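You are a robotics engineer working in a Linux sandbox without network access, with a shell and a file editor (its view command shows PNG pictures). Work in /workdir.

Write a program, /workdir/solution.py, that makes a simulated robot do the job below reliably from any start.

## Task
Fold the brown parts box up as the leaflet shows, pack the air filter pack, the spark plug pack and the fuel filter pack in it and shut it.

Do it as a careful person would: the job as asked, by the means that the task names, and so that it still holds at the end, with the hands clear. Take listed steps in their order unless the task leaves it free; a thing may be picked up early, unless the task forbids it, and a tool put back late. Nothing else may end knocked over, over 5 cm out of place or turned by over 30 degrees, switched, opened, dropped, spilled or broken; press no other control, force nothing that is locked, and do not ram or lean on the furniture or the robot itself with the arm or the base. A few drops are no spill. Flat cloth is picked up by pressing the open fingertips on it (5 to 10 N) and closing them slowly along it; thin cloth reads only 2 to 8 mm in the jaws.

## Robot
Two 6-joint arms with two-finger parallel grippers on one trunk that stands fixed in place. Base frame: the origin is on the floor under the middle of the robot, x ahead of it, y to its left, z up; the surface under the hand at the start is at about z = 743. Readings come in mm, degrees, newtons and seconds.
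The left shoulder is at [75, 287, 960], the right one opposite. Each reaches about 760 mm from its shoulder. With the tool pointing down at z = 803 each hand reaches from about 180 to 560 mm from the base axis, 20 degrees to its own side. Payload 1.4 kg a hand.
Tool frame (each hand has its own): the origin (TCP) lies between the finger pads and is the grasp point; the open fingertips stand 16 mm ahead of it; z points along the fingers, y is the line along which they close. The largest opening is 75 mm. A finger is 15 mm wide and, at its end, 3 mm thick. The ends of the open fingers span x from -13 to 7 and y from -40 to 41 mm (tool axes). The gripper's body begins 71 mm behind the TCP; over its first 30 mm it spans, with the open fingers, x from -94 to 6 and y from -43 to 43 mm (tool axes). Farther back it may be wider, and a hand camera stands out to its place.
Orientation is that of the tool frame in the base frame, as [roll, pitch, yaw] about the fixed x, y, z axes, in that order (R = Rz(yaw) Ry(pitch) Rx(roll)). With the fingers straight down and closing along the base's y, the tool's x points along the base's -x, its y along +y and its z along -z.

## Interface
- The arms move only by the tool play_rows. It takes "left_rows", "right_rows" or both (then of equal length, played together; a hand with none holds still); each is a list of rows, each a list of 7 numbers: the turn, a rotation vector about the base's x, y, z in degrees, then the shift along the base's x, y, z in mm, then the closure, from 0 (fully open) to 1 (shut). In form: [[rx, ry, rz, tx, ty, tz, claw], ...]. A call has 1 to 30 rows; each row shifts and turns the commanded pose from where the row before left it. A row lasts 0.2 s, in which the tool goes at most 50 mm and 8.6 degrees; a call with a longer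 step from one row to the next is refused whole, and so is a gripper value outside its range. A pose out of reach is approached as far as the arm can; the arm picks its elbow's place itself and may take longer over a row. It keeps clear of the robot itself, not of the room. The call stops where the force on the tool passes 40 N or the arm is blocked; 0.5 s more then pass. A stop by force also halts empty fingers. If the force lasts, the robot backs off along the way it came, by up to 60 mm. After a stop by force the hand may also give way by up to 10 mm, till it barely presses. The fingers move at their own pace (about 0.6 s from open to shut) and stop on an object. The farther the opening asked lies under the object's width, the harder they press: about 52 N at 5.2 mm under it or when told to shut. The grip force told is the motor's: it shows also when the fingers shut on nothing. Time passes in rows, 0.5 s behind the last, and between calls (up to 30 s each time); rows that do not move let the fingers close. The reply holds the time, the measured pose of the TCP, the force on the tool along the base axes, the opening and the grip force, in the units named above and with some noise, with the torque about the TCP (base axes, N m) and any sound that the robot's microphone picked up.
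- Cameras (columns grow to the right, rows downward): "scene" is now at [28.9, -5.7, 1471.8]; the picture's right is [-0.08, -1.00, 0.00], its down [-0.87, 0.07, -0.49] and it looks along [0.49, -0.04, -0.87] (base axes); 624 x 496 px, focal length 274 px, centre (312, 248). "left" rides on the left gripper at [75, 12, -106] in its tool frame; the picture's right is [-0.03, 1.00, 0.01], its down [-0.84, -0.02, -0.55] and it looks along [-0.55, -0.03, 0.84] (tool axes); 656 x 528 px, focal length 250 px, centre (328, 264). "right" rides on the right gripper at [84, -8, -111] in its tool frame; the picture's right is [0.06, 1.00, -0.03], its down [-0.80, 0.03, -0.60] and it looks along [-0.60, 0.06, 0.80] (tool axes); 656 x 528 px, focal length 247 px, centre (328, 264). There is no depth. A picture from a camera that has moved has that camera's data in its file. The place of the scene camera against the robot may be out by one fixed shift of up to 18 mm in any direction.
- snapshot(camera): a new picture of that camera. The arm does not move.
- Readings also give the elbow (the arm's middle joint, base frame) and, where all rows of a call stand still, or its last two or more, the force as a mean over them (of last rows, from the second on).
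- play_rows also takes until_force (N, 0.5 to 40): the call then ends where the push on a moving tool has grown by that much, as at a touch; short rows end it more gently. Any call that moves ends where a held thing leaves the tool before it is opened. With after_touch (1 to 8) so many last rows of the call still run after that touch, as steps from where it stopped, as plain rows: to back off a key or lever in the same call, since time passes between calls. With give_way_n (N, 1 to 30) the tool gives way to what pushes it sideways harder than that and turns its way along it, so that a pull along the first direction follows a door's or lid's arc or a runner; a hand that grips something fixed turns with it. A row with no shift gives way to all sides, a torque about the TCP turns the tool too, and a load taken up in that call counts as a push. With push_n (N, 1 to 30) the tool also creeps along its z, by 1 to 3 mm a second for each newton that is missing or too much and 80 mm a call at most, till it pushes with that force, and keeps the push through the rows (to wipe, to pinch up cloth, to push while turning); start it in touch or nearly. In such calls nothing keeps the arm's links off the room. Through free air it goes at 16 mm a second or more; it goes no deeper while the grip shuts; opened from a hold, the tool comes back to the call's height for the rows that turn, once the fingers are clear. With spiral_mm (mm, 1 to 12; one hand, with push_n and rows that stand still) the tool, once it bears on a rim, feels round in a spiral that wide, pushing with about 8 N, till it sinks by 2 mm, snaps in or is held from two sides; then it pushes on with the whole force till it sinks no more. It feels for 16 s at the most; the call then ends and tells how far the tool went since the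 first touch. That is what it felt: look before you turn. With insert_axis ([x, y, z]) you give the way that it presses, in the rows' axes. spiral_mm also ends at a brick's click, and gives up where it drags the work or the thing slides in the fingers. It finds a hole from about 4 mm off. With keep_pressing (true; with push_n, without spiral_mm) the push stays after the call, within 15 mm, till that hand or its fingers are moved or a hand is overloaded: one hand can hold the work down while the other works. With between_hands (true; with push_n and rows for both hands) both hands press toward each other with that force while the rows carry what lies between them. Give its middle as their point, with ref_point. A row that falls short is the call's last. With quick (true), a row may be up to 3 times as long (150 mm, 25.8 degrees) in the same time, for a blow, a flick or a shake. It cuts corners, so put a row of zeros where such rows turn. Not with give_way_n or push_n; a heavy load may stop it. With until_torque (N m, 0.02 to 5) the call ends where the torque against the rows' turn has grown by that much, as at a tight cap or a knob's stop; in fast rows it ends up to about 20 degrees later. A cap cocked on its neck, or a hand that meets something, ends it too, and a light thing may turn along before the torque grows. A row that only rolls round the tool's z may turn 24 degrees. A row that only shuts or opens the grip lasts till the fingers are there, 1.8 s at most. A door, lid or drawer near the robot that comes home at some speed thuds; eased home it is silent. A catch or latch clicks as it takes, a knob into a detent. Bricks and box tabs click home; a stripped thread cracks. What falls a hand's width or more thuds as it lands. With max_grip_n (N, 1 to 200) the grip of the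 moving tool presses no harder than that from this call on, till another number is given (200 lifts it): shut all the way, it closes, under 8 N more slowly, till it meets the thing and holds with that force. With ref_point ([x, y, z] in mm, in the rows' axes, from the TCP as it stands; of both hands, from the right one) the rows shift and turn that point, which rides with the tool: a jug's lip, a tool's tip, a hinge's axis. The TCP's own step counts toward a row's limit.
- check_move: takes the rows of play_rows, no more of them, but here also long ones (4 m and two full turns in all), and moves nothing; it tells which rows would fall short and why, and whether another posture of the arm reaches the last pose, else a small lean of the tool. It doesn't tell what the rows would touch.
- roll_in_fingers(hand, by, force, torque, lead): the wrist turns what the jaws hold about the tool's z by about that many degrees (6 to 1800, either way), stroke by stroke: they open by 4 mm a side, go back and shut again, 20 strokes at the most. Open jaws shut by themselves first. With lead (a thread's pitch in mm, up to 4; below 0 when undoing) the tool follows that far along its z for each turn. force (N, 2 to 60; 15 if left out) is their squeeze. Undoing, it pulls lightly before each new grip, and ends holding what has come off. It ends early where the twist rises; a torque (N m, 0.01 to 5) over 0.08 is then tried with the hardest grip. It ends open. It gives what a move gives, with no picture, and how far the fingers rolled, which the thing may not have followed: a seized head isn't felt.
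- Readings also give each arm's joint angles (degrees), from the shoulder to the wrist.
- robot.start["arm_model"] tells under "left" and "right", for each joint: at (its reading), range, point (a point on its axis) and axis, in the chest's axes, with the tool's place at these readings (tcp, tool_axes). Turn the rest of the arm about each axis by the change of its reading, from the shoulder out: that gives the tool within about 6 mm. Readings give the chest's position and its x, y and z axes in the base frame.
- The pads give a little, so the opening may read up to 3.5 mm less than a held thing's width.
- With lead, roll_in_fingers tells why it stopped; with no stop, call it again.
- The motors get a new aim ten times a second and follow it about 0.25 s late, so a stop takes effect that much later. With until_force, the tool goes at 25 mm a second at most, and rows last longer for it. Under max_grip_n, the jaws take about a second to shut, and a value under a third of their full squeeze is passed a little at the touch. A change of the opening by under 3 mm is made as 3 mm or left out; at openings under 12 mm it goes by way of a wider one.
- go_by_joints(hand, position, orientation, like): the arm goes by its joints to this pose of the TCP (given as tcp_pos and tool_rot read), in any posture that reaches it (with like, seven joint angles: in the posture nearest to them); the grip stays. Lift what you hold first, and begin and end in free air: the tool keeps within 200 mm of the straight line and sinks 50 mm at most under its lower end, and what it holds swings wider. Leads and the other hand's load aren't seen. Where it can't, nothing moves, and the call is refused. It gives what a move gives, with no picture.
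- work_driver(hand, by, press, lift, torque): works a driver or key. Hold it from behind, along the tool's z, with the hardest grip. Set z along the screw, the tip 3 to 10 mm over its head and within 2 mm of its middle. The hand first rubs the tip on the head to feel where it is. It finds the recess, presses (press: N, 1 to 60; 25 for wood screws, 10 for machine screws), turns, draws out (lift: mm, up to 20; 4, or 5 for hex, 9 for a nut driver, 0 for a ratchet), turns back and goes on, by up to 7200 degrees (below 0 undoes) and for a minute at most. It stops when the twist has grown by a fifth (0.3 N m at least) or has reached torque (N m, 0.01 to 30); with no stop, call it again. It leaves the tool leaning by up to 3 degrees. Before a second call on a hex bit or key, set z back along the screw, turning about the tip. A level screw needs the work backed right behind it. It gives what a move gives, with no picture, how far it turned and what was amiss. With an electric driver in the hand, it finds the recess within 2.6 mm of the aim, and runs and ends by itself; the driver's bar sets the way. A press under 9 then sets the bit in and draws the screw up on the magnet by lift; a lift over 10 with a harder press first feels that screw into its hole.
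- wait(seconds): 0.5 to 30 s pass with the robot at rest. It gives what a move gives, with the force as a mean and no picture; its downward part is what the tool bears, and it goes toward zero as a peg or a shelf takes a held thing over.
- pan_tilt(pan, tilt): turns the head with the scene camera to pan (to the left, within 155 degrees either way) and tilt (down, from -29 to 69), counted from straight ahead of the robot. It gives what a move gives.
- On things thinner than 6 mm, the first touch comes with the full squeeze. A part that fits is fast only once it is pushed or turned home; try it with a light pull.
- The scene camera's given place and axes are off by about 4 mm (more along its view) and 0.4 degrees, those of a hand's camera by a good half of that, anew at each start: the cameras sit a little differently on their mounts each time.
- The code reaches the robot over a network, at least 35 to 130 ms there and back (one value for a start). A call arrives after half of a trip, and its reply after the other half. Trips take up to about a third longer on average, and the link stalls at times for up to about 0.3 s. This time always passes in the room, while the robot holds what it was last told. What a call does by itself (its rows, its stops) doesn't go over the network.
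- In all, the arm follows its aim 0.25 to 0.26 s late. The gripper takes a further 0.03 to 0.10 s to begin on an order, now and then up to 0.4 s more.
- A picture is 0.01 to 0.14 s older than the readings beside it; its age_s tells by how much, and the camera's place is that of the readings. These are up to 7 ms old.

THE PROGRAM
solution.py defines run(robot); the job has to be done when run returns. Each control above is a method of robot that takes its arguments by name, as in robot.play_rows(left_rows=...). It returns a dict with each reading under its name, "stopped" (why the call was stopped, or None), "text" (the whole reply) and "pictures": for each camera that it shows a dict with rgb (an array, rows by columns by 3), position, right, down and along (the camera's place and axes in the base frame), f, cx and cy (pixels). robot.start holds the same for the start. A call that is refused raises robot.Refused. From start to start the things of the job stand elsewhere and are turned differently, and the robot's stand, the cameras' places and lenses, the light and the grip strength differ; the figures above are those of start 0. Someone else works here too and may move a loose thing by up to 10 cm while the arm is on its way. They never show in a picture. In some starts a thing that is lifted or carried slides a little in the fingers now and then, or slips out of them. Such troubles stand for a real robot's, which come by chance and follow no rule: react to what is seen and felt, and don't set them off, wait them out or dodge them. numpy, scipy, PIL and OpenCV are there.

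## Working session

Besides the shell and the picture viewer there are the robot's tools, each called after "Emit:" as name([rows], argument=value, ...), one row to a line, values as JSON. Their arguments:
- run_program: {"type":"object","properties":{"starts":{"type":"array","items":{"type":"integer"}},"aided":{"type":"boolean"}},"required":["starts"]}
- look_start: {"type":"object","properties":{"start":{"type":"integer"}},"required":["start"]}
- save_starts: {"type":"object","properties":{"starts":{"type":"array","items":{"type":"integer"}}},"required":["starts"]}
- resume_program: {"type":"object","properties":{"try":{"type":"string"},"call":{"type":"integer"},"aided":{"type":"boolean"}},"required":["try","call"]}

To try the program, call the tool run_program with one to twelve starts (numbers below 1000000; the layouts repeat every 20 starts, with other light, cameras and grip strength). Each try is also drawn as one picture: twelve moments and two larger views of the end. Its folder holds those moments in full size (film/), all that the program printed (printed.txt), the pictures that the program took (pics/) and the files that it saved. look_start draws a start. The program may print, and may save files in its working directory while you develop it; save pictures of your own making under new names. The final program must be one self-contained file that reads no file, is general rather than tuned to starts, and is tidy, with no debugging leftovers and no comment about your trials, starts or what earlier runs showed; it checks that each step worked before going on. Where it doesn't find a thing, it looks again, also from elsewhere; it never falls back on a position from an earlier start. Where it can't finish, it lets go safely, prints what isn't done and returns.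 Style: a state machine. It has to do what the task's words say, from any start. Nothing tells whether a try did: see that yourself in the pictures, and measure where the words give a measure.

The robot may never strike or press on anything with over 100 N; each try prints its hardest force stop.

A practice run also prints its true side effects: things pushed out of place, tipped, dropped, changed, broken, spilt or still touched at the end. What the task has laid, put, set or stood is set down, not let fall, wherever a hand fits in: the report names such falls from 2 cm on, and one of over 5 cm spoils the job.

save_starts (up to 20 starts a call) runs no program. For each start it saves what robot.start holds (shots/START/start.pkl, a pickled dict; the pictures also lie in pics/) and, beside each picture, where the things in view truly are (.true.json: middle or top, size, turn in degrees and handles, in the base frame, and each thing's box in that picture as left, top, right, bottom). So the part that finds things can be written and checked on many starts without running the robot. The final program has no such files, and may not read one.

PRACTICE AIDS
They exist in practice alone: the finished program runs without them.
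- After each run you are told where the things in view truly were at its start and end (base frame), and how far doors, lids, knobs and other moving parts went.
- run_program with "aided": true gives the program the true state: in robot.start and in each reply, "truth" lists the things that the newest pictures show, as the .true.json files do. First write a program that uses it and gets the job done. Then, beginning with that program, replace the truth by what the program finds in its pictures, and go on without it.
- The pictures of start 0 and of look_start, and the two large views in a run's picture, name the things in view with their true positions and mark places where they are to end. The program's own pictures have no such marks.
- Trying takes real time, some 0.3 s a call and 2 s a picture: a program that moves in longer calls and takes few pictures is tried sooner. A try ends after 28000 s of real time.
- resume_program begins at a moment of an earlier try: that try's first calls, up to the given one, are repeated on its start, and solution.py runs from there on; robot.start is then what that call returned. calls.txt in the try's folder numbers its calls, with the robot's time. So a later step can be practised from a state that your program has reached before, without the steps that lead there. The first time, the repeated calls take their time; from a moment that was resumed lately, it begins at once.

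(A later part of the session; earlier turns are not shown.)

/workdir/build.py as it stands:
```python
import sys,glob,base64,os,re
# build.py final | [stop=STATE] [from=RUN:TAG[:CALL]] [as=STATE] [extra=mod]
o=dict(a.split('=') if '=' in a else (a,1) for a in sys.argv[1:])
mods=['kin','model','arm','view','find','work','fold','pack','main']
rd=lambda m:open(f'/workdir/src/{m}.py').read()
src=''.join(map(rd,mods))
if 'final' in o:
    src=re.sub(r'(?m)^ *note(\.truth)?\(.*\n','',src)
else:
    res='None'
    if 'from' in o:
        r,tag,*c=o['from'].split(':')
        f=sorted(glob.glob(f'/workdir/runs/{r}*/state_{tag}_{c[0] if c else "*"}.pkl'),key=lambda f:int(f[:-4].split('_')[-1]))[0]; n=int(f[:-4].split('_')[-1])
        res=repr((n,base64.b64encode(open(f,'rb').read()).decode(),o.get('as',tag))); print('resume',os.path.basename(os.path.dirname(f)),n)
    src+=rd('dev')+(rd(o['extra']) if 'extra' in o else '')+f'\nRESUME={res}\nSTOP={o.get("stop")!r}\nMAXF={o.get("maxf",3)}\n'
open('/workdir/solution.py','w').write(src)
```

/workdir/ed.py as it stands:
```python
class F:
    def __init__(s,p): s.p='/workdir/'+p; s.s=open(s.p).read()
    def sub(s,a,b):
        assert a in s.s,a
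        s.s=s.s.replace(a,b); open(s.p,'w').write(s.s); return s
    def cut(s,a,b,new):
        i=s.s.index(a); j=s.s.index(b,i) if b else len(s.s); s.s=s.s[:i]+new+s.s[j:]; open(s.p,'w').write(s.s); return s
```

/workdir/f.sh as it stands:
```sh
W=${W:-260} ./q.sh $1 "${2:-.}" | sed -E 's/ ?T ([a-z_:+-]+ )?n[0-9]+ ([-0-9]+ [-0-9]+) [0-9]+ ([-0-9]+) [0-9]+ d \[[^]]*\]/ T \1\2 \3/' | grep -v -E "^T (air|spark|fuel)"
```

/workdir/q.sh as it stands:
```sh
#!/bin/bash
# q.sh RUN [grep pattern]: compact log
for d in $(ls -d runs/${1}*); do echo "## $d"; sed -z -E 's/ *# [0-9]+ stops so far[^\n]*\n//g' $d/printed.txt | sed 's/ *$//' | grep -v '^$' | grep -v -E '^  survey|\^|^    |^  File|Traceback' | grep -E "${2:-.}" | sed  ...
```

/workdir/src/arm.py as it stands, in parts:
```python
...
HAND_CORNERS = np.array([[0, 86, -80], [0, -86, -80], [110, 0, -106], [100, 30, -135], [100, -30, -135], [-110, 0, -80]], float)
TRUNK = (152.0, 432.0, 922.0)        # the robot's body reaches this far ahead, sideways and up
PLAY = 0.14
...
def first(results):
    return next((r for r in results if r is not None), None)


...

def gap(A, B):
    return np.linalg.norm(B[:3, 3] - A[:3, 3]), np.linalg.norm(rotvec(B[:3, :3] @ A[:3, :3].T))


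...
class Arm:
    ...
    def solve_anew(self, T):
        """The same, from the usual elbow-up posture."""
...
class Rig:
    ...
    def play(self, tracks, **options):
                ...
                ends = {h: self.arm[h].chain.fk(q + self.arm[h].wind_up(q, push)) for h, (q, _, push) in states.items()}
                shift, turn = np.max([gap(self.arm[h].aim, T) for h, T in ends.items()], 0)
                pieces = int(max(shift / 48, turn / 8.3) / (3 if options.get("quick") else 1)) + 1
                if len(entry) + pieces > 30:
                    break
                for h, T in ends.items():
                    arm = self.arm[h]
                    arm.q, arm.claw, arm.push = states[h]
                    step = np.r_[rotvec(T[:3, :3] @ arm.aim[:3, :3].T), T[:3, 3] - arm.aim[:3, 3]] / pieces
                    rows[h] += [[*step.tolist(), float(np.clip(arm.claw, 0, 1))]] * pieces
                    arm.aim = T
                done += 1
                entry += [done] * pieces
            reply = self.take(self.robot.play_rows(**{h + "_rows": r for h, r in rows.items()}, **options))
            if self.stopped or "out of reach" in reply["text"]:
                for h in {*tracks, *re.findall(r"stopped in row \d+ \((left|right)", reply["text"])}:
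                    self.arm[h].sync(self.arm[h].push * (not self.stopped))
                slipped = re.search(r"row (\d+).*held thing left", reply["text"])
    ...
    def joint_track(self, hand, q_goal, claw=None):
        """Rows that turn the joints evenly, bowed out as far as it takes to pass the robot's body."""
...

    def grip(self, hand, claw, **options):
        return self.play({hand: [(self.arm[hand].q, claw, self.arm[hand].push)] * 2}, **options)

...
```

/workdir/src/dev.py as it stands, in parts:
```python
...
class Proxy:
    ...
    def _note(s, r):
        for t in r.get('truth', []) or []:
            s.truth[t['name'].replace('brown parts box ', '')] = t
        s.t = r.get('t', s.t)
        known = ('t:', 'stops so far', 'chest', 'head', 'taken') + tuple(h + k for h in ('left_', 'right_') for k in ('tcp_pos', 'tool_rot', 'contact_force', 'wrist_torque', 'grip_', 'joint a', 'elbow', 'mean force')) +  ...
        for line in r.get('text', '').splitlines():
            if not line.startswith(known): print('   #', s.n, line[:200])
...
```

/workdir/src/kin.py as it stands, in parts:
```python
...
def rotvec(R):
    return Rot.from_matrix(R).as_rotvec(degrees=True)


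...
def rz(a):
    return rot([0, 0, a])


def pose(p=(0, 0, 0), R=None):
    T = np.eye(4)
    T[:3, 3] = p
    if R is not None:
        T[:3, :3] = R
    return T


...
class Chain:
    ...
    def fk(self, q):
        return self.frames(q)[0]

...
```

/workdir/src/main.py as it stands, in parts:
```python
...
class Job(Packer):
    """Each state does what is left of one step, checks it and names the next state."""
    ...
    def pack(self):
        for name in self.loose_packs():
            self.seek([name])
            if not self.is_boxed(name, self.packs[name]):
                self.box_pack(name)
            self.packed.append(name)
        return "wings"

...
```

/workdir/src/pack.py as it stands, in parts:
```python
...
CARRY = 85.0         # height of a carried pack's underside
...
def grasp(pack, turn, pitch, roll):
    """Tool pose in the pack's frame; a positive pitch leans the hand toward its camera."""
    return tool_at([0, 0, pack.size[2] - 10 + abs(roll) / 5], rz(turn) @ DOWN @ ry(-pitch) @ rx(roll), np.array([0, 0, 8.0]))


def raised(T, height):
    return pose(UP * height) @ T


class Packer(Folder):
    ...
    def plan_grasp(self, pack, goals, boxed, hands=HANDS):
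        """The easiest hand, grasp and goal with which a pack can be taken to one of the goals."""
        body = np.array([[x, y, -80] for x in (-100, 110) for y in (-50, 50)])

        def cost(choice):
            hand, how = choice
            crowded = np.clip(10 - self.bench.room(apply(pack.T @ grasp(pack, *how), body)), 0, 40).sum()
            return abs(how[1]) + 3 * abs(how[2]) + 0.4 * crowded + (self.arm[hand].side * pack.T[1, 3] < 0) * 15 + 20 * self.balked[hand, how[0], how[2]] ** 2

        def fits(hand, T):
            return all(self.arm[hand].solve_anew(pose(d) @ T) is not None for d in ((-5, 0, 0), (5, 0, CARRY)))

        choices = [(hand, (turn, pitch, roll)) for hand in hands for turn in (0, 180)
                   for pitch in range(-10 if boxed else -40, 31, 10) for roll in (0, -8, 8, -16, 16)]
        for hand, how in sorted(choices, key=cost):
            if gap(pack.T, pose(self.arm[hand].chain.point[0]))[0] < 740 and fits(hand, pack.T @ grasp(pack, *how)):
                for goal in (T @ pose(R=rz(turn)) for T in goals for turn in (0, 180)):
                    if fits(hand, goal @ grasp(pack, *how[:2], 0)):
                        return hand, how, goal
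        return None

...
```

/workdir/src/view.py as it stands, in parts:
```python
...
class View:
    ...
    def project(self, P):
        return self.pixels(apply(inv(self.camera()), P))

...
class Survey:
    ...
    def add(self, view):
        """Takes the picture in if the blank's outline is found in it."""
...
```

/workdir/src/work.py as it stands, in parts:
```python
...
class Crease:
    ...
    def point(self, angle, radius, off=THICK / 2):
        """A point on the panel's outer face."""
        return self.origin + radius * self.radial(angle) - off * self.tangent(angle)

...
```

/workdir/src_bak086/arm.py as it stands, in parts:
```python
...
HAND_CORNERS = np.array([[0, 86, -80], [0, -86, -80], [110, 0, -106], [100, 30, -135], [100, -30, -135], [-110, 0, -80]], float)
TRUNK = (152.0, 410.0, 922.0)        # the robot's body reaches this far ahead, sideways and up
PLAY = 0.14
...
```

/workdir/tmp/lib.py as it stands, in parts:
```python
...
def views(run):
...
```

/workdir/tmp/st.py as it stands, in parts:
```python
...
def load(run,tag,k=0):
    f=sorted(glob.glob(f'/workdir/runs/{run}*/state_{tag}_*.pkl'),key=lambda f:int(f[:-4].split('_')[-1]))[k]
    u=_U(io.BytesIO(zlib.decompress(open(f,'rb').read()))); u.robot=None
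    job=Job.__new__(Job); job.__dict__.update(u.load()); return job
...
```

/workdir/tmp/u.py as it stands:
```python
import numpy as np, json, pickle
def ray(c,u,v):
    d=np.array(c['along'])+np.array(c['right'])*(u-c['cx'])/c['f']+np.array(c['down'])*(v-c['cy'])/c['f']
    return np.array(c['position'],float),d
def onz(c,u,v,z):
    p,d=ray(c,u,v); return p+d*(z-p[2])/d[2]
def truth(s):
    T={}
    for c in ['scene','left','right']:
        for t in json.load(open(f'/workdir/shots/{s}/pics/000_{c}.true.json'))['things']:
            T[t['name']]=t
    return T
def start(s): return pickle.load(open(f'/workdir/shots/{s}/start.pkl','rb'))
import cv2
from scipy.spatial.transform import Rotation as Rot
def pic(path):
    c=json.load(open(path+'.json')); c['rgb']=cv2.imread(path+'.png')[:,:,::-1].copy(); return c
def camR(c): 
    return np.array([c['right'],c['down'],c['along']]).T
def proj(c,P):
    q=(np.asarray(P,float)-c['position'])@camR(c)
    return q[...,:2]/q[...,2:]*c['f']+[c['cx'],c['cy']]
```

```bash
cd /workdir && cat > tmp/cm.py <<'E'
import pickle,glob,re,numpy as np,itertools
from collections import Counter
D=pickle.load(open(glob.glob('runs/090*/cm.pkl')[0],'rb'))
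print(Counter(re.sub(r'[-0-9., ]+',' ',t)[:80] for _,t in D).most_common(6))
S=[]
for Ts,t in D:
    if 'every' in t: S.append((np.array(Ts),0))
    elif 'body' in t and int(re.search(r'\(row (\d+)',t).group(1))>=4: S.append((np.array(Ts),1))
T=np.array([s[0] for s in S]); y=np.array([s[1] for s in S])>0; print(len(y),y.sum())
C0=[[0, 86, -80], [0, -86, -80], [110, 0, -106], [100, 30, -135], [100, -30, -135], [-110, 0, -80]]
def test(C,tr):
    P=np.einsum('nkij,cj->nkci',T[:,:,:3,:3],np.array(C,float))+T[:,:,None,:3,3]
    p=(np.abs(P)<tr).all(-1).any((1,2)); return int((y&~p).sum()),int((p&~y).sum())
for ty in (410,420,432): print('old',ty,test(C0,(152,ty,922)))
R=[]
for x,yy,z,ty,tx in itertools.product((-30,-45,-60,-75,-90),(60,70,78,86,92),(-80,-100),(410,416,422,428),(152,156)):
    R.append((test(C0+[[x,yy,z],[x,-yy,z]],(tx,ty,922)),x,yy,z,ty,tx))
for r in sorted(R,key=lambda r:4*r[0][0]+r[0][1])[:8]: print(r)
E
python3 tmp/cm.py
```

```text
[('every row is in reach', 509), ("right hand would fall short: row (row : the arm would meet the robot's body; sho", 391)]
895 386
old 410 (66, 112)
old 420 (52, 131)
old 432 (33, 159)
((13, 139), -60, 70, -80, 422, 152)
((15, 131), -75, 70, -80, 416, 152)
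((14, 135), -90, 60, -80, 422, 152)
((13, 140), -60, 70, -100, 422, 152)
((14, 136), -60, 78, -100, 416, 152)
((17, 126), -60, 70, -100, 416, 152)
((15, 134), -75, 60, -80, 422, 152)
((16, 130), -75, 70, -100, 416, 152)
```

```bash
cd /workdir && python3 - <<'E'
from ed import F
F('src/arm.py').sub('TRUNK = (152.0, 432.0, 922.0)','TRUNK = (152.0, 410.0, 922.0)').sub('''def gap(A, B):
    return np.linalg.norm(B[:3, 3] - A[:3, 3]), np.linalg.norm(rotvec(B[:3, :3] @ A[:3, :3].T))
''','''def row_between(A, B):
    return np.r_[rotvec(B[:3, :3] @ A[:3, :3].T), B[:3, 3] - A[:3, 3]]


def gap(A, B):
    turn, shift = np.split(row_between(A, B), 2)
    return np.linalg.norm(shift), np.linalg.norm(turn)
''').sub('''                    step = np.r_[rotvec(T[:3, :3] @ arm.aim[:3, :3].T), T[:3, 3] - arm.aim[:3, 3]] / pieces
''','''                    step = row_between(arm.aim, T) / pieces
''').sub('''    def grip(self, hand, claw, **options):
''','''    def clears_body(self, hand, over, down):
        """Asks the robot whether the arm keeps well clear of its body on its way to two postures in turn."""
        arm, flight = self.arm[hand], [q for q, _, _ in self.joint_track(hand, over)]
        nearer = pose([-7, -7 * arm.side, 0])
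        poses = [arm.aim] + [arm.chain.fk(q) for q in flight[::1 + len(flight) // 15]] + [nearer @ arm.chain.fk(q) for q in np.linspace(over, down, 8)]
        rows = [[*row_between(A, B).tolist(), 0.0] for A, B in zip(poses, poses[1:])]
        return "robot's body" not in self.robot.check_move(**{hand + "_rows": rows})["text"]

    def grip(self, hand, claw, **options):
''')
F('src/pack.py').sub('''            return all(self.arm[hand].solve_anew(pose(d) @ T) is not None for d in ((-5, 0, 0), (5, 0, CARRY)))
''','''            return all(self.arm[hand].solve_anew(pose(d) @ T) is not None for d in ((-5, 0, 0), (5, 0, CARRY)))

        def free(hand, T):
            postures = [self.arm[hand].solve_anew(raised(T, height)) for height in (CARRY, 0)]
            return all(q is not None for q in postures) and (T[0, 3] > 320 or self.rig.clears_body(hand, *postures))
''').sub('''            if gap(pack.T, pose(self.arm[hand].chain.point[0]))[0] < 740 and fits(hand, pack.T @ grasp(pack, *how)):
                for goal in (T @ pose(R=rz(turn)) for T in goals for turn in (0, 180)):
                    if fits(hand, goal @ grasp(pack, *how[:2], 0)):
                        return hand, how, goal
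''','''            taking = pack.T @ grasp(pack, *how)
            if gap(pack.T, pose(self.arm[hand].chain.point[0]))[0] < 740 and fits(hand, taking):
                either_way = (T @ pose(R=rz(turn)) for T in goals for turn in (0, 180))
                goal = first(T for T in either_way if fits(hand, T @ grasp(pack, *how[:2], 0)))
                if goal is not None and free(hand, taking):
                    return hand, how, goal
''')
F('src/dev.py').sub("known = ('t:', ","known = ('t:', 'every row', ")
E
python3 build.py stop=wings from=087_start93:pack; cat dry.py | head -60
```

```text
resume 087_start93 419
# dry run of solution.py: kinematics only (arms follow exactly) + clearance report; truth angles are all argv[1]
import pickle,sys,collections,inspect,numpy as np
from scipy.spatial import ConvexHull
g={'__name__':'sol'}; exec(compile(open('solution.py').read(),'solution.py','exec'),g)
st=pickle.load(open('shots/7/start.pkl','rb'))
ap=g['apply']
def box(x,y,z): return np.array([[a,b,c] for a in x for b in y for c in z],float)
def pts(V):
    h=ConvexHull(V); E={tuple(sorted((s[i],s[(i+1)%3]))) for s in h.simplices for i in range(3)}
    return np.vstack([np.linspace(V[a],V[b],int(np.linalg.norm(V[a]-V[b])/10)+2) for a,b in E]),h.equations
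_c={}
def hand(w):
    w=round(w/5)*5
    if w not in _c:
        F=g['FINGER']
        _c[w]={'finger':None,'f1':pts((F+[0,w/2,0])),'f2':pts((F+[0,w/2,0])*[1,-1,1]),'body':pts(box((-94,8),(-50,50),(-68,-105))),
               'wrist':pts(box((-76,-12),(-32,32),(-105,-240))),'cam':pts(box((55,110),(-32,32),(-92,-140))),'brk':pts(box((-12,80),(-20,20),(-120,-150)))}
        del _c[w]['finger']
    return _c[w]
def parts(a,q,c):
    T,P,_=a.chain.frames(q+a.offset)
    out={k:(ap(T,p),e,g['inv'](T)) for k,(p,e) in hand(75*(1-c)).items()}
    caps={'fore':np.linspace(P[2],P[3],14),'w2':np.linspace(P[3],P[4],4)}
    return out,caps
def dist(P,part): return (ap(part[2],P)@part[1][:,:3].T+part[1][:,3]).max(1).min()
PL=pts(box((-100,150),(-400,400),(870,919)))+(np.eye(4),)
worst={}; Z0=[735]
def note(k,d,where):
    if d<8 and d<worst.get((where,k),99): worst[(where,k)]=d
def check(s,cur,where,z0):
    A={h:parts(s.arm[h],*cur[h]) for h in cur}
    for h,o in (('left','right'),('right','left')):
        for k,p in A[h][0].items():
            note((h,k,'plate'),dist(p[0],PL),where)
            if k[0]!='f': note((h,k,'table'),p[0][:,2].min()-z0,where)
            for k2,p2 in A[o][0].items():
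                if np.linalg.norm(p[0].mean(0)-p2[0].mean(0))<190: note((h,k,o,k2),dist(p[0],p2),where)
            for k2,c in A[o][1].items(): note((h,k,o,k2),dist(c,p)-36,where)
        for k,c in A[h][1].items(): note((h,k,'plate'),dist(c,PL)-36,where)
    for k,c in A['left'][1].items():
        for k2,c2 in A['right'][1].items(): note((k,k2),np.linalg.norm(c[:,None]-c2,axis=2).min()-72,where)
class R:
    start=st; Refused=Exception
    def __getattr__(s,k): return lambda **kw: {'text':''}
src=open('solution.py').read().split('\n'); first=next(i for i,l in enumerate(src) if l.startswith('# ---- The workplace'))
CHECK=[True]
def play(s,tracks,**o):
    if CHECK[0]:
        fr=[f for f in inspect.stack(0)[1:] if f.filename=='solution.py' and f.lineno>first]
        where='<'.join('%s:%d'%(f.function,f.lineno) for f in fr[:4] if f.function!='g')
        n=max(map(len,tracks.values()))
        for k in range(n):
            cur={h:(a.q,a.claw) for h,a in s.arm.items()}
            for h,t in tracks.items(): cur[h]=t[min(k,len(t)-1)][:2]
            if k%2==0 or k==n-1: check(s,cur,where,Z0[0])
    for h,t in tracks.items():
        a=s.arm[h]; a.q,a.claw,a.push=t[-1]; a.q_read=a.q.copy(); a.as_read=a.chain.fk(a.q); a.aim=a.as_read.copy(); a.width=max(75*(1-a.claw),HELD[0])
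        for q,c,F in t if CHECK[0] else ():
            m=a.chain.margin(q+a.wind_up(q,F))
            if m<2: note((h,'joint margin'),m,where)
```

Emit:
resume_program(try="087_start93", call=419, aided=true)

```text
start 93: the program ran to its end; ended at 657 s after 81 calls; force stops 0; side effects: none; picture: runs/091_start93/film.png
truly, at the start (base frame, mm): brown parts box middle [379.0, -185.0, 750.0], turned 25.0 degrees; air filter pack middle [286.0, -506.0, 760.0], turned -24.0 degrees; brown parts box inside top [379.0, -184.0, 751.0], turned 25.0 degrees; spark plug pack middle [498.0, 286.0, 761.0], turned 152.0 degrees; fuel filter pack middle [214.0, -420.0, 760.0], turned 94.0 degrees; brown parts box lid middle [291.0, 7.0, 750.0], turned to -0.0 degrees (shut 90.0, open 0.0); brown parts box back wall middle [334.0, -87.0, 750.0], turned to -0.0 degrees (shut 90.0, open 0.0); brown parts box left lid wing middle [188.0, -37.0, 750.0], turned to 0.0 degrees (shut 90.0, open 0.0); brown parts box left back ear middle [223.0, -139.0, 750.0], turned to 0.0 degrees (shut 90.0, open 0.0); brown parts box left side middle [268.0, -237.0, 750.0], turned to 0.0 degrees (shut 90.0, open 0.0); brown parts box lid flap middle [250.0, 96.0, 750.0], turned to 0.0 degrees (shut 90.0, open 0.0); brown parts box left front ear middle [313.0, -335.0, 750.0], turned to -0.0 degrees (shut 90.0, open 0.0); brown parts box right lid wing middle [392.0, 57.0, 750.0], turned to 0.0 degrees (shut 90.0, open 0.0); brown parts box right back ear middle [446.0, -36.0, 750.0], turned to 0.0 degrees (shut 90.0, open 0.0); brown parts box front wall middle [425.0, -284.0, 750.0], turned to -0.0 degrees (shut 90.0, open 0.0); brown parts box wall top middle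 [437.0, -311.0, 750.0], turned to -0.0 degrees (shut 90.0, open 0.0)
truly, at the end (base frame, mm): brown parts box middle [402.0, -76.0, 750.0], turned 0.0 degrees; air filter pack middle [400.0, -75.0, 763.0], turned 89.0 degrees; brown parts box inside top [402.0, -74.0, 751.0], turned 0.0 degrees; spark plug pack middle [345.0, -81.0, 764.0], turned 90.0 degrees; fuel filter pack middle [459.0, -79.0, 763.0], turned 89.0 degrees; brown parts box right side middle [499.0, -76.0, 777.0], turned to 89.2 degrees (shut 90.0, open 0.0); brown parts box wall top middle [401.0, -154.0, 803.0], turned to 90.0 degrees (shut 90.0, open 0.0); brown parts box right back ear middle [470.0, 2.0, 777.0], turned to 89.0 degrees (shut 90.0, open 0.0); brown parts box inner wall middle [401.0, -150.0, 777.0], turned to 89.3 degrees (shut 90.0, open 0.0); brown parts box front wall middle [401.0, -158.0, 777.0], turned to 89.5 degrees (shut 90.0, open 0.0); brown parts box back wall middle [403.0, 33.0, 750.0], turned to -0.0 degrees (shut 90.0, open 0.0); brown parts box left back ear middle [335.0, 6.0, 777.0], turned to 84.2 degrees (shut 90.0, open 0.0); brown parts box left side middle [305.0, -75.0, 777.0], turned to 89.2 degrees (shut 90.0, open 0.0); brown parts box lid middle [404.0, 136.0, 750.0], turned to 0.0 degrees (shut 90.0, open 0.0); brown parts box right lid wing middle [516.0, 138.0, 750.0], turned to 0.1 degrees (shut 90.0, open 0.0); leaflet middle [735.0, -58.0, 881.0], turned -82.0 degrees
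truly, parts that move: brown parts box lid turns from 90 (shut) to 0 (open) degrees: -0 at the start, -0 to -0 on the way, 0 at the end; brown parts box back wall turns from 90 (shut) to 0 (open) degrees: -0 at the start, -0 to -0 on the way, -0 at the end; brown parts box left lid wing turns from 90 (shut) to 0 (open) degrees: 0 at the start, 0 to 0.1 on the way, 0.1 at the end; brown parts box left back ear turns from 90 (shut) to 0 (open) degrees: 0 at the start, 0 to 84.2 on the way, 84.2 at the end; brown parts box left side turns from 90 (shut) to 0 (open) degrees: 0 at the start, 0 to 89.2 on the way, 89.2 at the end; brown parts box lid flap turns from 90 (shut) to 0 (open) degrees: 0 at the start, 0 to 0 on the way, 0 at the end; brown parts box left front ear turns from 90 (shut) to 0 (open) degrees: -0 at the start, -0 to -0 on the way, -0 at the end; brown parts box right lid wing turns from 90 (shut) to 0 (open) degrees: 0 at the start, 0 to 0.1 on the way, 0.1 at the end
```

```bash
cd /workdir && ./f.sh 091 | sed -n '/seek fuel/,$p' | cut -c1-160 | head -50;  python3 build.py from=087_start92:wings
```

```text
 seek fuel [225.1 -414.2] [66.1 32 24.5] 0.6 12
 # 467 right hand would fall short: row 17, 18, 19, 20, 21 (row 17: the arm would meet the robot's body; short by 7.0 mm and 0.0 degrees; no clear posture reach
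 # 468 right hand would fall short: row 17, 18, 19, 20 (row 17: the arm would meet the robot's body; short by 13.0 mm and 0.0 degrees; no clear posture reaches 
 # 469 right hand would fall short: row 17, 18, 19, 20 (row 17: the arm would meet the robot's body; short by 9.0 mm and 0.0 degrees; no clear posture reaches t
 # 470 right hand would fall short: row 20, 21 (row 20: the arm would meet the robot's body; short by 12.0 mm and 0.0 degrees; no clear posture reaches the last
 # 471 right hand would fall short: row 15, 16, 17, 18, 19, 20 (row 15: the arm would meet the robot's body; short by 6.0 mm and 0.0 degrees; no clear posture r
 # 472 right hand would fall short: row 20 (row 20: the arm would meet the robot's body; short by 5.0 mm and 0.0 degrees; no clear posture reaches the last pose
 # 473 right hand would fall short: row 15, 16, 17, 18, 19, 20 (row 15: the arm would meet the robot's body; short by 8.0 mm and 0.0 degrees; no clear posture r
 # 475 right hand would fall short: row 17, 18, 19, 20, 21 (row 17: the arm would meet the robot's body; short by 7.0 mm and 0.0 degrees; no clear posture reach
 # 476 right hand would fall short: row 17, 18, 19, 20 (row 17: the arm would meet the robot's body; short by 13.0 mm and 0.0 degrees; no clear posture reaches 
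 # 477 right hand would fall short: row 17, 18, 19, 20 (row 17: the arm would meet the robot's body; short by 9.0 mm and 0.0 degrees; no clear posture reaches t
 # 478 right hand would fall short: row 20, 21 (row 20: the arm would meet the robot's body; short by 12.0 mm and 0.0 degrees; no clear posture reaches the last
 # 479 right hand would fall short: row 15, 16, 17, 18, 19, 20 (row 15: the arm would meet the robot's body; short by 6.0 mm and 0.0 degrees; no clear posture r
 # 480 right hand would fall short: row 20 (row 20: the arm would meet the robot's body; short by 5.0 mm and 0.0 degrees; no clear posture reaches the last pose
 # 481 right hand would fall short: row 15, 16, 17, 18, 19, 20 (row 15: the arm would meet the robot's body; short by 8.0 mm and 0.0 degrees; no clear posture r
 sight fuel [220.9 -414.9] [4.2 2.4] [66.7 32.2 24.5] 0.4
 pick right (180, -10, 8)
 width 34.3 32.16751929323166
 lack 2.8 34.1
 sight fuel [464.6 -70 ] [23.4 10 ] [66.8 32.3 24.6] 0.4
 T end 402 -76 0 rim=90 inner=89 front=90 side-=89 side+=89 bear+=89 bear-=84
FINAL wings rim=90 inner=89 front=90 side-=89 side+=89 bear+=89 bear-=84 back=-0 lid=0 wing-=0 wing+=0 flap=0
resume 087_start92 637
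```

Emit:
resume_program(try="087_start92", call=637, aided=true)

```text
start 92: the program ran to its end; ended at 1303 s after 247 calls; force stops 2, the hardest at 40 N; side effects: none; picture: runs/092_start92/film.png
truly, at the start (base frame, mm): brown parts box middle [380.0, -8.0, 751.0], turned 16.0 degrees; air filter pack middle [324.0, -358.0, 761.0], turned 1.0 degrees; brown parts box inside top [379.0, -6.0, 753.0], turned 16.0 degrees; spark plug pack middle [443.0, -247.0, 762.0], turned -145.0 degrees; fuel filter pack middle [264.0, 397.0, 762.0], turned -62.0 degrees; brown parts box left front ear middle [291.0, -145.0, 751.0], turned to -0.0 degrees (shut 90.0, open 0.0); brown parts box left back ear middle [232.0, 62.0, 751.0], turned to 0.0 degrees (shut 90.0, open 0.0); brown parts box back wall middle [350.0, 97.0, 751.0], turned to -0.0 degrees (shut 90.0, open 0.0); brown parts box left side middle [261.0, -41.0, 751.0], turned to 0.0 degrees (shut 90.0, open 0.0); brown parts box left lid wing middle [213.0, 168.0, 751.0], turned to 0.0 degrees (shut 90.0, open 0.0); brown parts box front wall middle [410.0, -112.0, 751.0], turned to -0.0 degrees (shut 90.0, open 0.0); brown parts box wall top middle [418.0, -140.0, 751.0], turned to -0.0 degrees (shut 90.0, open 0.0); brown parts box inner wall middle [426.0, -169.0, 751.0], turned to -0.0 degrees (shut 90.0, open 0.0); brown parts box lid middle [322.0, 196.0, 751.0], turned to 0.0 degrees (shut 90.0, open 0.0); brown parts box right back ear middle [468.0, 130.0, 751.0], turned to 0.0 degrees (shut 90.0, open 0.0); brown parts box lid flap middle [294.0, 290.0, 751.0], turned to 0.0 degrees (shut 90.0, open 0.0)
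truly, at the end (base frame, mm): brown parts box wall top middle [398.0, -183.0, 804.0], turned to 90.0 degrees (shut 90.0, open 0.0); brown parts box front wall middle [398.0, -187.0, 778.0], turned to 89.5 degrees (shut 90.0, open 0.0); brown parts box inner wall middle [398.0, -179.0, 778.0], turned to 89.2 degrees (shut 90.0, open 0.0); brown parts box left side middle [302.0, -104.0, 778.0], turned to 89.7 degrees (shut 90.0, open 0.0); brown parts box left lid wing middle [309.0, -100.0, 781.0], turned to 96.8 degrees (shut 90.0, open 0.0); brown parts box lid middle [399.0, -98.0, 802.0], turned to 94.0 degrees (shut 90.0, open 0.0); brown parts box right lid wing middle [489.0, -101.0, 781.0], turned to 95.5 degrees (shut 90.0, open 0.0); brown parts box right side middle [495.0, -105.0, 778.0], turned to 89.7 degrees (shut 90.0, open 0.0)
truly, parts that move: brown parts box left front ear turns from 90 (shut) to 0 (open) degrees: -0 at the start, -13.9 to 160.8 on the way, 89.6 at the end; brown parts box left back ear turns from 90 (shut) to 0 (open) degrees: 0 at the start, -13.9 to 163 on the way, 89.5 at the end; brown parts box back wall turns from 90 (shut) to 0 (open) degrees: -0 at the start, -5.1 to 90.5 on the way, 87.8 at the end; brown parts box left side turns from 90 (shut) to 0 (open) degrees: 0 at the start, 0 to 141.3 on the way, 89.7 at the end; brown parts box left lid wing turns from 90 (shut) to 0 (open) degrees: 0 at the start, 0 to 167.7 on the way, 96.8 at the end; brown parts box front wall turns from 90 (shut) to 0 (open) degrees: -0 at the start, -0.1 to 90.8 on the way, 89.5 at the end; brown parts box wall top turns from 90 (shut) to 0 (open) degrees: -0 at the start, -0.1 to 97.6 on the way, 90 at the end; brown parts box inner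 wall turns from 90 (shut) to 0 (open) degrees: -0 at the start, -0 to 110 on the way, 89.2 at the end
```

```bash
cd /workdir && ./f.sh 092 | cut -c1-170 | grep -v -E "^ T [0-9 -]+$" | head -80
```

```text
## runs/092_start92
== wings call 637 t 951.8
 locate left 0.93 [-0.4 3.2] {}
 pry 0 60.6 44.4 locate left 0.9 [-1.6 0.8] {'wing+': 8}
 saw 8 T 400 -80 0 side+=89 bear+=94 rim=92 fear+=90 inner=88 front=90 bear-=88 fear-=90 side-=89 wing+=6
 pry 0 64.2 49.5 locate left 0.93 [-1.8 -1.3] {'wing+': 16}
 saw 16 T 398 -81 1 wing+=22
 locate left 0.72 [2.6 -4.5] {}
 pry 0 61.8 44.1 locate left 0.84 [-1.7 -2.2] {'wing-': 12}
 saw 12 T 397 -81 1 wing-=10
 locate left 0.79 [0.5 4.1] {}
 pry 0 64.2 50.1 locate left 0.86 [0.4 1.6] {'flap': 18}
 saw 18 T 397 -82 1 flap=18
 hold right [-6.2 -5.1 -8.3] [-1.7 -3.4 29.7]
 locate left 0.94 [-4.1 -0.5] {'wing+': 15}
 15/2/-3 26/2/-3 32/2/-2 40/3/-0 52/4/-0 66/4/-1 80/4/-1 87/4/-2 100/4/-3 116/5/-2 133/4/-1 150/3/-0 162/3/-1 171/3/-1 172/4/-2 173/4/-1 173/5/-1 173/5/-1 174/6/-1 174/7/
 T 398 -82 1 wing+=172
 locate left 0.84 [2 -0] {'wing+': 101}
 clearest 100.0
 T 398 -82 1 wing+=102
 locate left 0.94 [0 -0.8] {'wing+': 99}
 clearest 100.0
 locate left 0.9 [1.2 0.9] {'wing+': 95}
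 clearest 95.0
 T 398 -82 1 wing+=96
 T fold_lid_panel:wing+ 398 -82 1
 hold right [-5.7 -2.2 -3.4] [-0.3 -2.2 27 ]
 locate left 0.7 [3.6 -6.2] {'wing-': 8}
 21/2/1 28/1/5 29/2/7 33/4/6 39/6/7 43/7/6 76/8/4 103/6/5 123/5/6 140/4/6 155/3/7 163/3/6 165/4/6 166/5/6 168/7/7 169/8/8 169/9/8
 T 398 -82 1 wing-=168
 locate left 0.91 [0.2 3.3] {'wing-': 97}
 clearest 95.0
 T 398 -82 1 wing-=98
 locate left 0.94 [-0.7 -0.3] {'wing-': 96}
 clearest 95.0
 T fold_lid_panel:wing- 398 -82 1
 hold right [-5 -5.9 -6.7] [-1.4 -1.9 27.8]
 locate left 0.75 [0.2 1.8] {'flap': 12}
 23/2/-0 29/1/2 36/2/2 46/3/2 61/4/1 76/3/1 92/3/-0 106/3/-1 121/2/-1
 T 398 -82 1 flap=123
 T fold_lid_panel:flap 398 -82 1 flap=62
 T end 398 -82 1
== wings call 786 t 1161.9
 T end 398 -82 1
== back call 789 t 1168.3
 locate right 0.91 [-0 -0.3] {}
 wall 8.7
 flap 8.4
 flap 2.7
 T 398 -81 1 lid=12 flap=48
 8/0/-1 13/0/-1 18/0/-1 22/0/-2 26/0/-2 31/0/-2 36/0/-1 40/0/-2 45/0/-2 49/0/-1 54/0/-2 58/0/-2 63/0/-2 68/0/-1 73/0/-1 79/0/-1 84/0/-0 89/0/1 94/0/0
 13/2/5 19/1/4 25/1/7
 T 398 -81 1 back=90 lid=25 flap=62
 T raise_back 398 -81 1 back=54 lid=10
 locate right 0.87 [-0.6 0.2] {}
 confirm back 21.1 2.9
 T end 398 -81 1
== shut call 830 t 1224.3
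 T 398 -83 1 back=90 lid=56
 lag [-3.3 15 1.8]
 T 398 -82 1 bear+=89 back=85 lid=72 flap=118
 lag [-2.3 0.5 -4.9]
 T 398 -82 1 lid=81 flap=122
 T 399 -104 0 flap=93
 T swing_lid 399 -105 0
 judge scene {'back': 88, 'lid': 80}
 locate scene 0.71 [3.6 -24 ] {}
 T end 399 -105 0
== press call 863 t 1267.6
 locate left 0.91 [-3 1.3] {'lid': 79}
 T inspect 399 -105 0
 locate right 0.97 [0.5 -2.3] {}
 press [-3.5 -57.2 48.2]
 T press_down:right 399 -105 0 back=88 lid=94 flap=86
 locate left 0.83 [0.5 -6.4] {'lid': 90}
 T inspect 399 -105 0
 T end 399 -105 0
FINAL done side+=90 bear+=89 rim=90 fear+=90 inner=89 front=90 back=88 bear-=90 fear-=90 side-=90 lid=94 flap=86 wing-=97 wing+=96
```

```bash
cd /workdir && cat > src/x.py <<'E'

_pry=Job.pry; _skipped=set()
def _p(job,name,*a):
    if name in ('wing-','flap') and name not in _skipped:
        _skipped.add(name); job.angles[name]=11.0; return
    return _pry(job,name,*a)
Job.pry=_p
E
python3 build.py from=087_start92:wings extra=x maxf=5
```

```text
resume 087_start92 637
```

Emit:
resume_program(try="087_start92", call=637, aided=true)

```text
start 92: the program ran to its end; ended at 1383 s after 290 calls; force stops 0; side effects: none; picture: runs/093_start92/film.png
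truly, at the start (base frame, mm): brown parts box middle [380.0, -8.0, 751.0], turned 16.0 degrees; air filter pack middle [324.0, -358.0, 761.0], turned 1.0 degrees; brown parts box inside top [379.0, -6.0, 753.0], turned 16.0 degrees; spark plug pack middle [443.0, -247.0, 762.0], turned -145.0 degrees; fuel filter pack middle [264.0, 397.0, 762.0], turned -62.0 degrees; brown parts box left front ear middle [291.0, -145.0, 751.0], turned to -0.0 degrees (shut 90.0, open 0.0); brown parts box left back ear middle [232.0, 62.0, 751.0], turned to 0.0 degrees (shut 90.0, open 0.0); brown parts box back wall middle [350.0, 97.0, 751.0], turned to -0.0 degrees (shut 90.0, open 0.0); brown parts box left side middle [261.0, -41.0, 751.0], turned to 0.0 degrees (shut 90.0, open 0.0); brown parts box left lid wing middle [213.0, 168.0, 751.0], turned to 0.0 degrees (shut 90.0, open 0.0); brown parts box front wall middle [410.0, -112.0, 751.0], turned to -0.0 degrees (shut 90.0, open 0.0); brown parts box wall top middle [418.0, -140.0, 751.0], turned to -0.0 degrees (shut 90.0, open 0.0); brown parts box inner wall middle [426.0, -169.0, 751.0], turned to -0.0 degrees (shut 90.0, open 0.0); brown parts box lid middle [322.0, 196.0, 751.0], turned to 0.0 degrees (shut 90.0, open 0.0); brown parts box right back ear middle [468.0, 130.0, 751.0], turned to 0.0 degrees (shut 90.0, open 0.0); brown parts box lid flap middle [294.0, 290.0, 751.0], turned to 0.0 degrees (shut 90.0, open 0.0)
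truly, at the end (base frame, mm): brown parts box wall top middle [395.0, -167.0, 804.0], turned to 90.0 degrees (shut 90.0, open 0.0); brown parts box front wall middle [395.0, -170.0, 778.0], turned to 89.5 degrees (shut 90.0, open 0.0); brown parts box inner wall middle [395.0, -163.0, 778.0], turned to 89.2 degrees (shut 90.0, open 0.0); brown parts box left side middle [299.0, -88.0, 778.0], turned to 89.7 degrees (shut 90.0, open 0.0); brown parts box left lid wing middle [305.0, -83.0, 780.0], turned to 93.3 degrees (shut 90.0, open 0.0); brown parts box lid middle [396.0, -81.0, 801.0], turned to 94.7 degrees (shut 90.0, open 0.0)
truly, parts that move: brown parts box left front ear turns from 90 (shut) to 0 (open) degrees: -0 at the start, -0 to 90 on the way, 89.6 at the end; brown parts box left back ear turns from 90 (shut) to 0 (open) degrees: 0 at the start, 0 to 90.1 on the way, 89.5 at the end; brown parts box back wall turns from 90 (shut) to 0 (open) degrees: -0 at the start, -0.1 to 90.5 on the way, 87.8 at the end; brown parts box left side turns from 90 (shut) to 0 (open) degrees: 0 at the start, 0 to 89.7 on the way, 89.7 at the end; brown parts box left lid wing turns from 90 (shut) to 0 (open) degrees: 0 at the start, 0 to 172 on the way, 93.3 at the end; brown parts box front wall turns from 90 (shut) to 0 (open) degrees: -0 at the start, -0 to 90.5 on the way, 89.5 at the end; brown parts box wall top turns from 90 (shut) to 0 (open) degrees: -0 at the start, -0 to 91.5 on the way, 90 at the end; brown parts box inner wall turns from 90 (shut) to 0 (open) degrees: -0 at the start, -0 to 89.2 on the way, 89.2 at the end
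```

```bash
cd /workdir && ./f.sh 093 '==|Trouble|saw|clearest|fold_lid|/|FINAL' | cut -c1-150 | head -60
```

```text
## runs/093_start92
== wings call 637 t 951.8
 saw 2 T 399 -80 0 side+=89 bear+=94 rim=92 fear+=90 inner=88 front=90 bear-=88 side-=89 wing+=6
 saw 16 T 397 -82 1 wing+=21
 13/2/-3 24/2/-4 33/2/-2 41/3/-0 51/4/0 64/4/-0 81/4/-1 89/4/-2 100/4/-3 120/5/-2 133/4/-0 144/3/1 157/4/0 171/4/0 174/4/-0 175/4/-0
 clearest 95.0
 T fold_lid_panel:wing+ 398 -82 1
 57/2/-13 T 398 -82 1
!! Trouble wings 703 the finger has missed the panel wing- g fold_lid_panel overfold
== wings call 713 t 1070.9
 saw 17 T 398 -82 1 wing-=19
 28/2/-5 34/0/5 38/2/5 42/3/5 47/4/5 58/5/5 83/6/4 92/4/2 107/5/2 121/5/4 137/4/5 152/4/6 165/4/5 174/4/4 174/4/4 174/5/5 174/5/5 174/6/5 174/6/5
 clearest 100.0
 clearest 95.0
 clearest 90.0
 T fold_lid_panel:wing- 398 -82 1
 48/2/-8 70/0/-1 90/0/-1 108/0/-1 126/0/-1
!! Trouble wings 784 the finger has missed the panel flap g fold_lid_panel overfold
== wings call 794 t 1190.8
 saw 15 T 398 -84 1 flap=16
 24/2/-1 27/1/2 33/2/2 41/4/2 58/4/2 74/4/1 90/3/1 105/3/0 120/2/-0
 T fold_lid_panel:flap 398 -84 1 flap=59
== wings call 828 t 1239.8
== back call 831 t 1246.1
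 7/0/-1 12/0/1 16/0/1 21/0/1 26/0/1 30/0/0 35/0/-0 39/0/-0 43/0/0 47/0/-0 51/0/0 56/0/-0 60/0/-1 65/0/-0 69/0/0 74/0/0 79/0/-0 84/0/-1 88/0/-0 93/0/-1
 12/2/3 17/1/4 22/1/3
== shut call 873 t 1304.5
== press call 906 t 1348.1
FINAL done side+=90 bear+=89 rim=90 fear+=90 inner=89 front=90 back=88 bear-=90 side-=90 lid=95 wing+=96 flap=85 wing-=93 fear-=90
```

```bash
cd /workdir; ls tmp/*.png | head -30
```

```text
tmp/a.png
tmp/b.png
tmp/c.png
```

```bash
cd /workdir
ls runs | head -8 | tr '\n' ' '; ls runs/001*/pics runs/002*/pics | head -50 | tr '\n' ' '; python3 - <<'E'
import cv2,glob,numpy as np
best=[]
for f in glob.glob('/workdir/runs/00[1-6]*/pics/*.png')+glob.glob('/workdir/runs/087_start9[37]/pics/*.png'):
    m=cv2.imread(f); h=cv2.cvtColor(m,cv2.COLOR_BGR2HSV); e=cv2.Canny(m,100,200)>0
    w=cv2.dilate(((h[...,1]<45)&(h[...,2]>150)).astype(np.uint8),np.ones((5,5)))>0
    best.append(((e&w).sum(),f))
print(sorted(best)[-5:])
E
```

```text
002_start1 003_start14 004_start7 005_start7 006_start7 007_start7 008_start7 009_start7 [(np.int64(6644), '/workdir/runs/087_start93/pics/274_scene.png'), (np.int64(6753), '/workdir/runs/087_start93/pics/443_scene.png'), (np.int64(6835), '/workdir/runs/087_start93/pics/411_scene.png'), (np.int64(6910), '/workdir/runs/087_start93/pics/344_scene.png'), (np.int64(7007), '/workdir/runs/087_start93/pics/368_scene.png')]ls: cannot access 'runs/001*/pics': No such file or directory
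ls: cannot access 'runs/002*/pics': No such file or directory
```

```bash
cd /workdir && python3 - <<'E'
import sys; sys.path.insert(0,'tmp')
from lib import *
best=[]
c=np.array([735,-58,881.]); u=np.array([np.cos(np.radians(-82)),np.sin(np.radians(-82)),0]); up=np.array([.3,0.04,.95])
P=np.array([c+u*a+up*b for a,b in ((-215,150),(215,150),(215,-150),(-215,-150))])
ims=[]
for v in views('087_start93'):
    if v.arm is not None: continue
    uv=v.project(P).astype(np.float32)
    if (uv<0).any(): continue
    M=cv2.getPerspectiveTransform(uv,np.float32([[0,0],[1000,0],[1000,700],[0,700]]))
    ims.append(cv2.warpPerspective(v.rgb[...,::-1].copy(),M,(1000,700),flags=cv2.INTER_CUBIC))
m=np.median(np.array(ims[5:]),0).astype(np.float32); m=m+1.0*(m-cv2.GaussianBlur(m,(0,0),6))
cv2.imwrite('tmp/a.png',np.clip(m*1.15,0,255))
E
```

```text
[ WARN:0@3.258] global loadsave.cpp:1063 imwrite_ Unsupported depth image for selected encoder is fallbacked to CV_8U.
```

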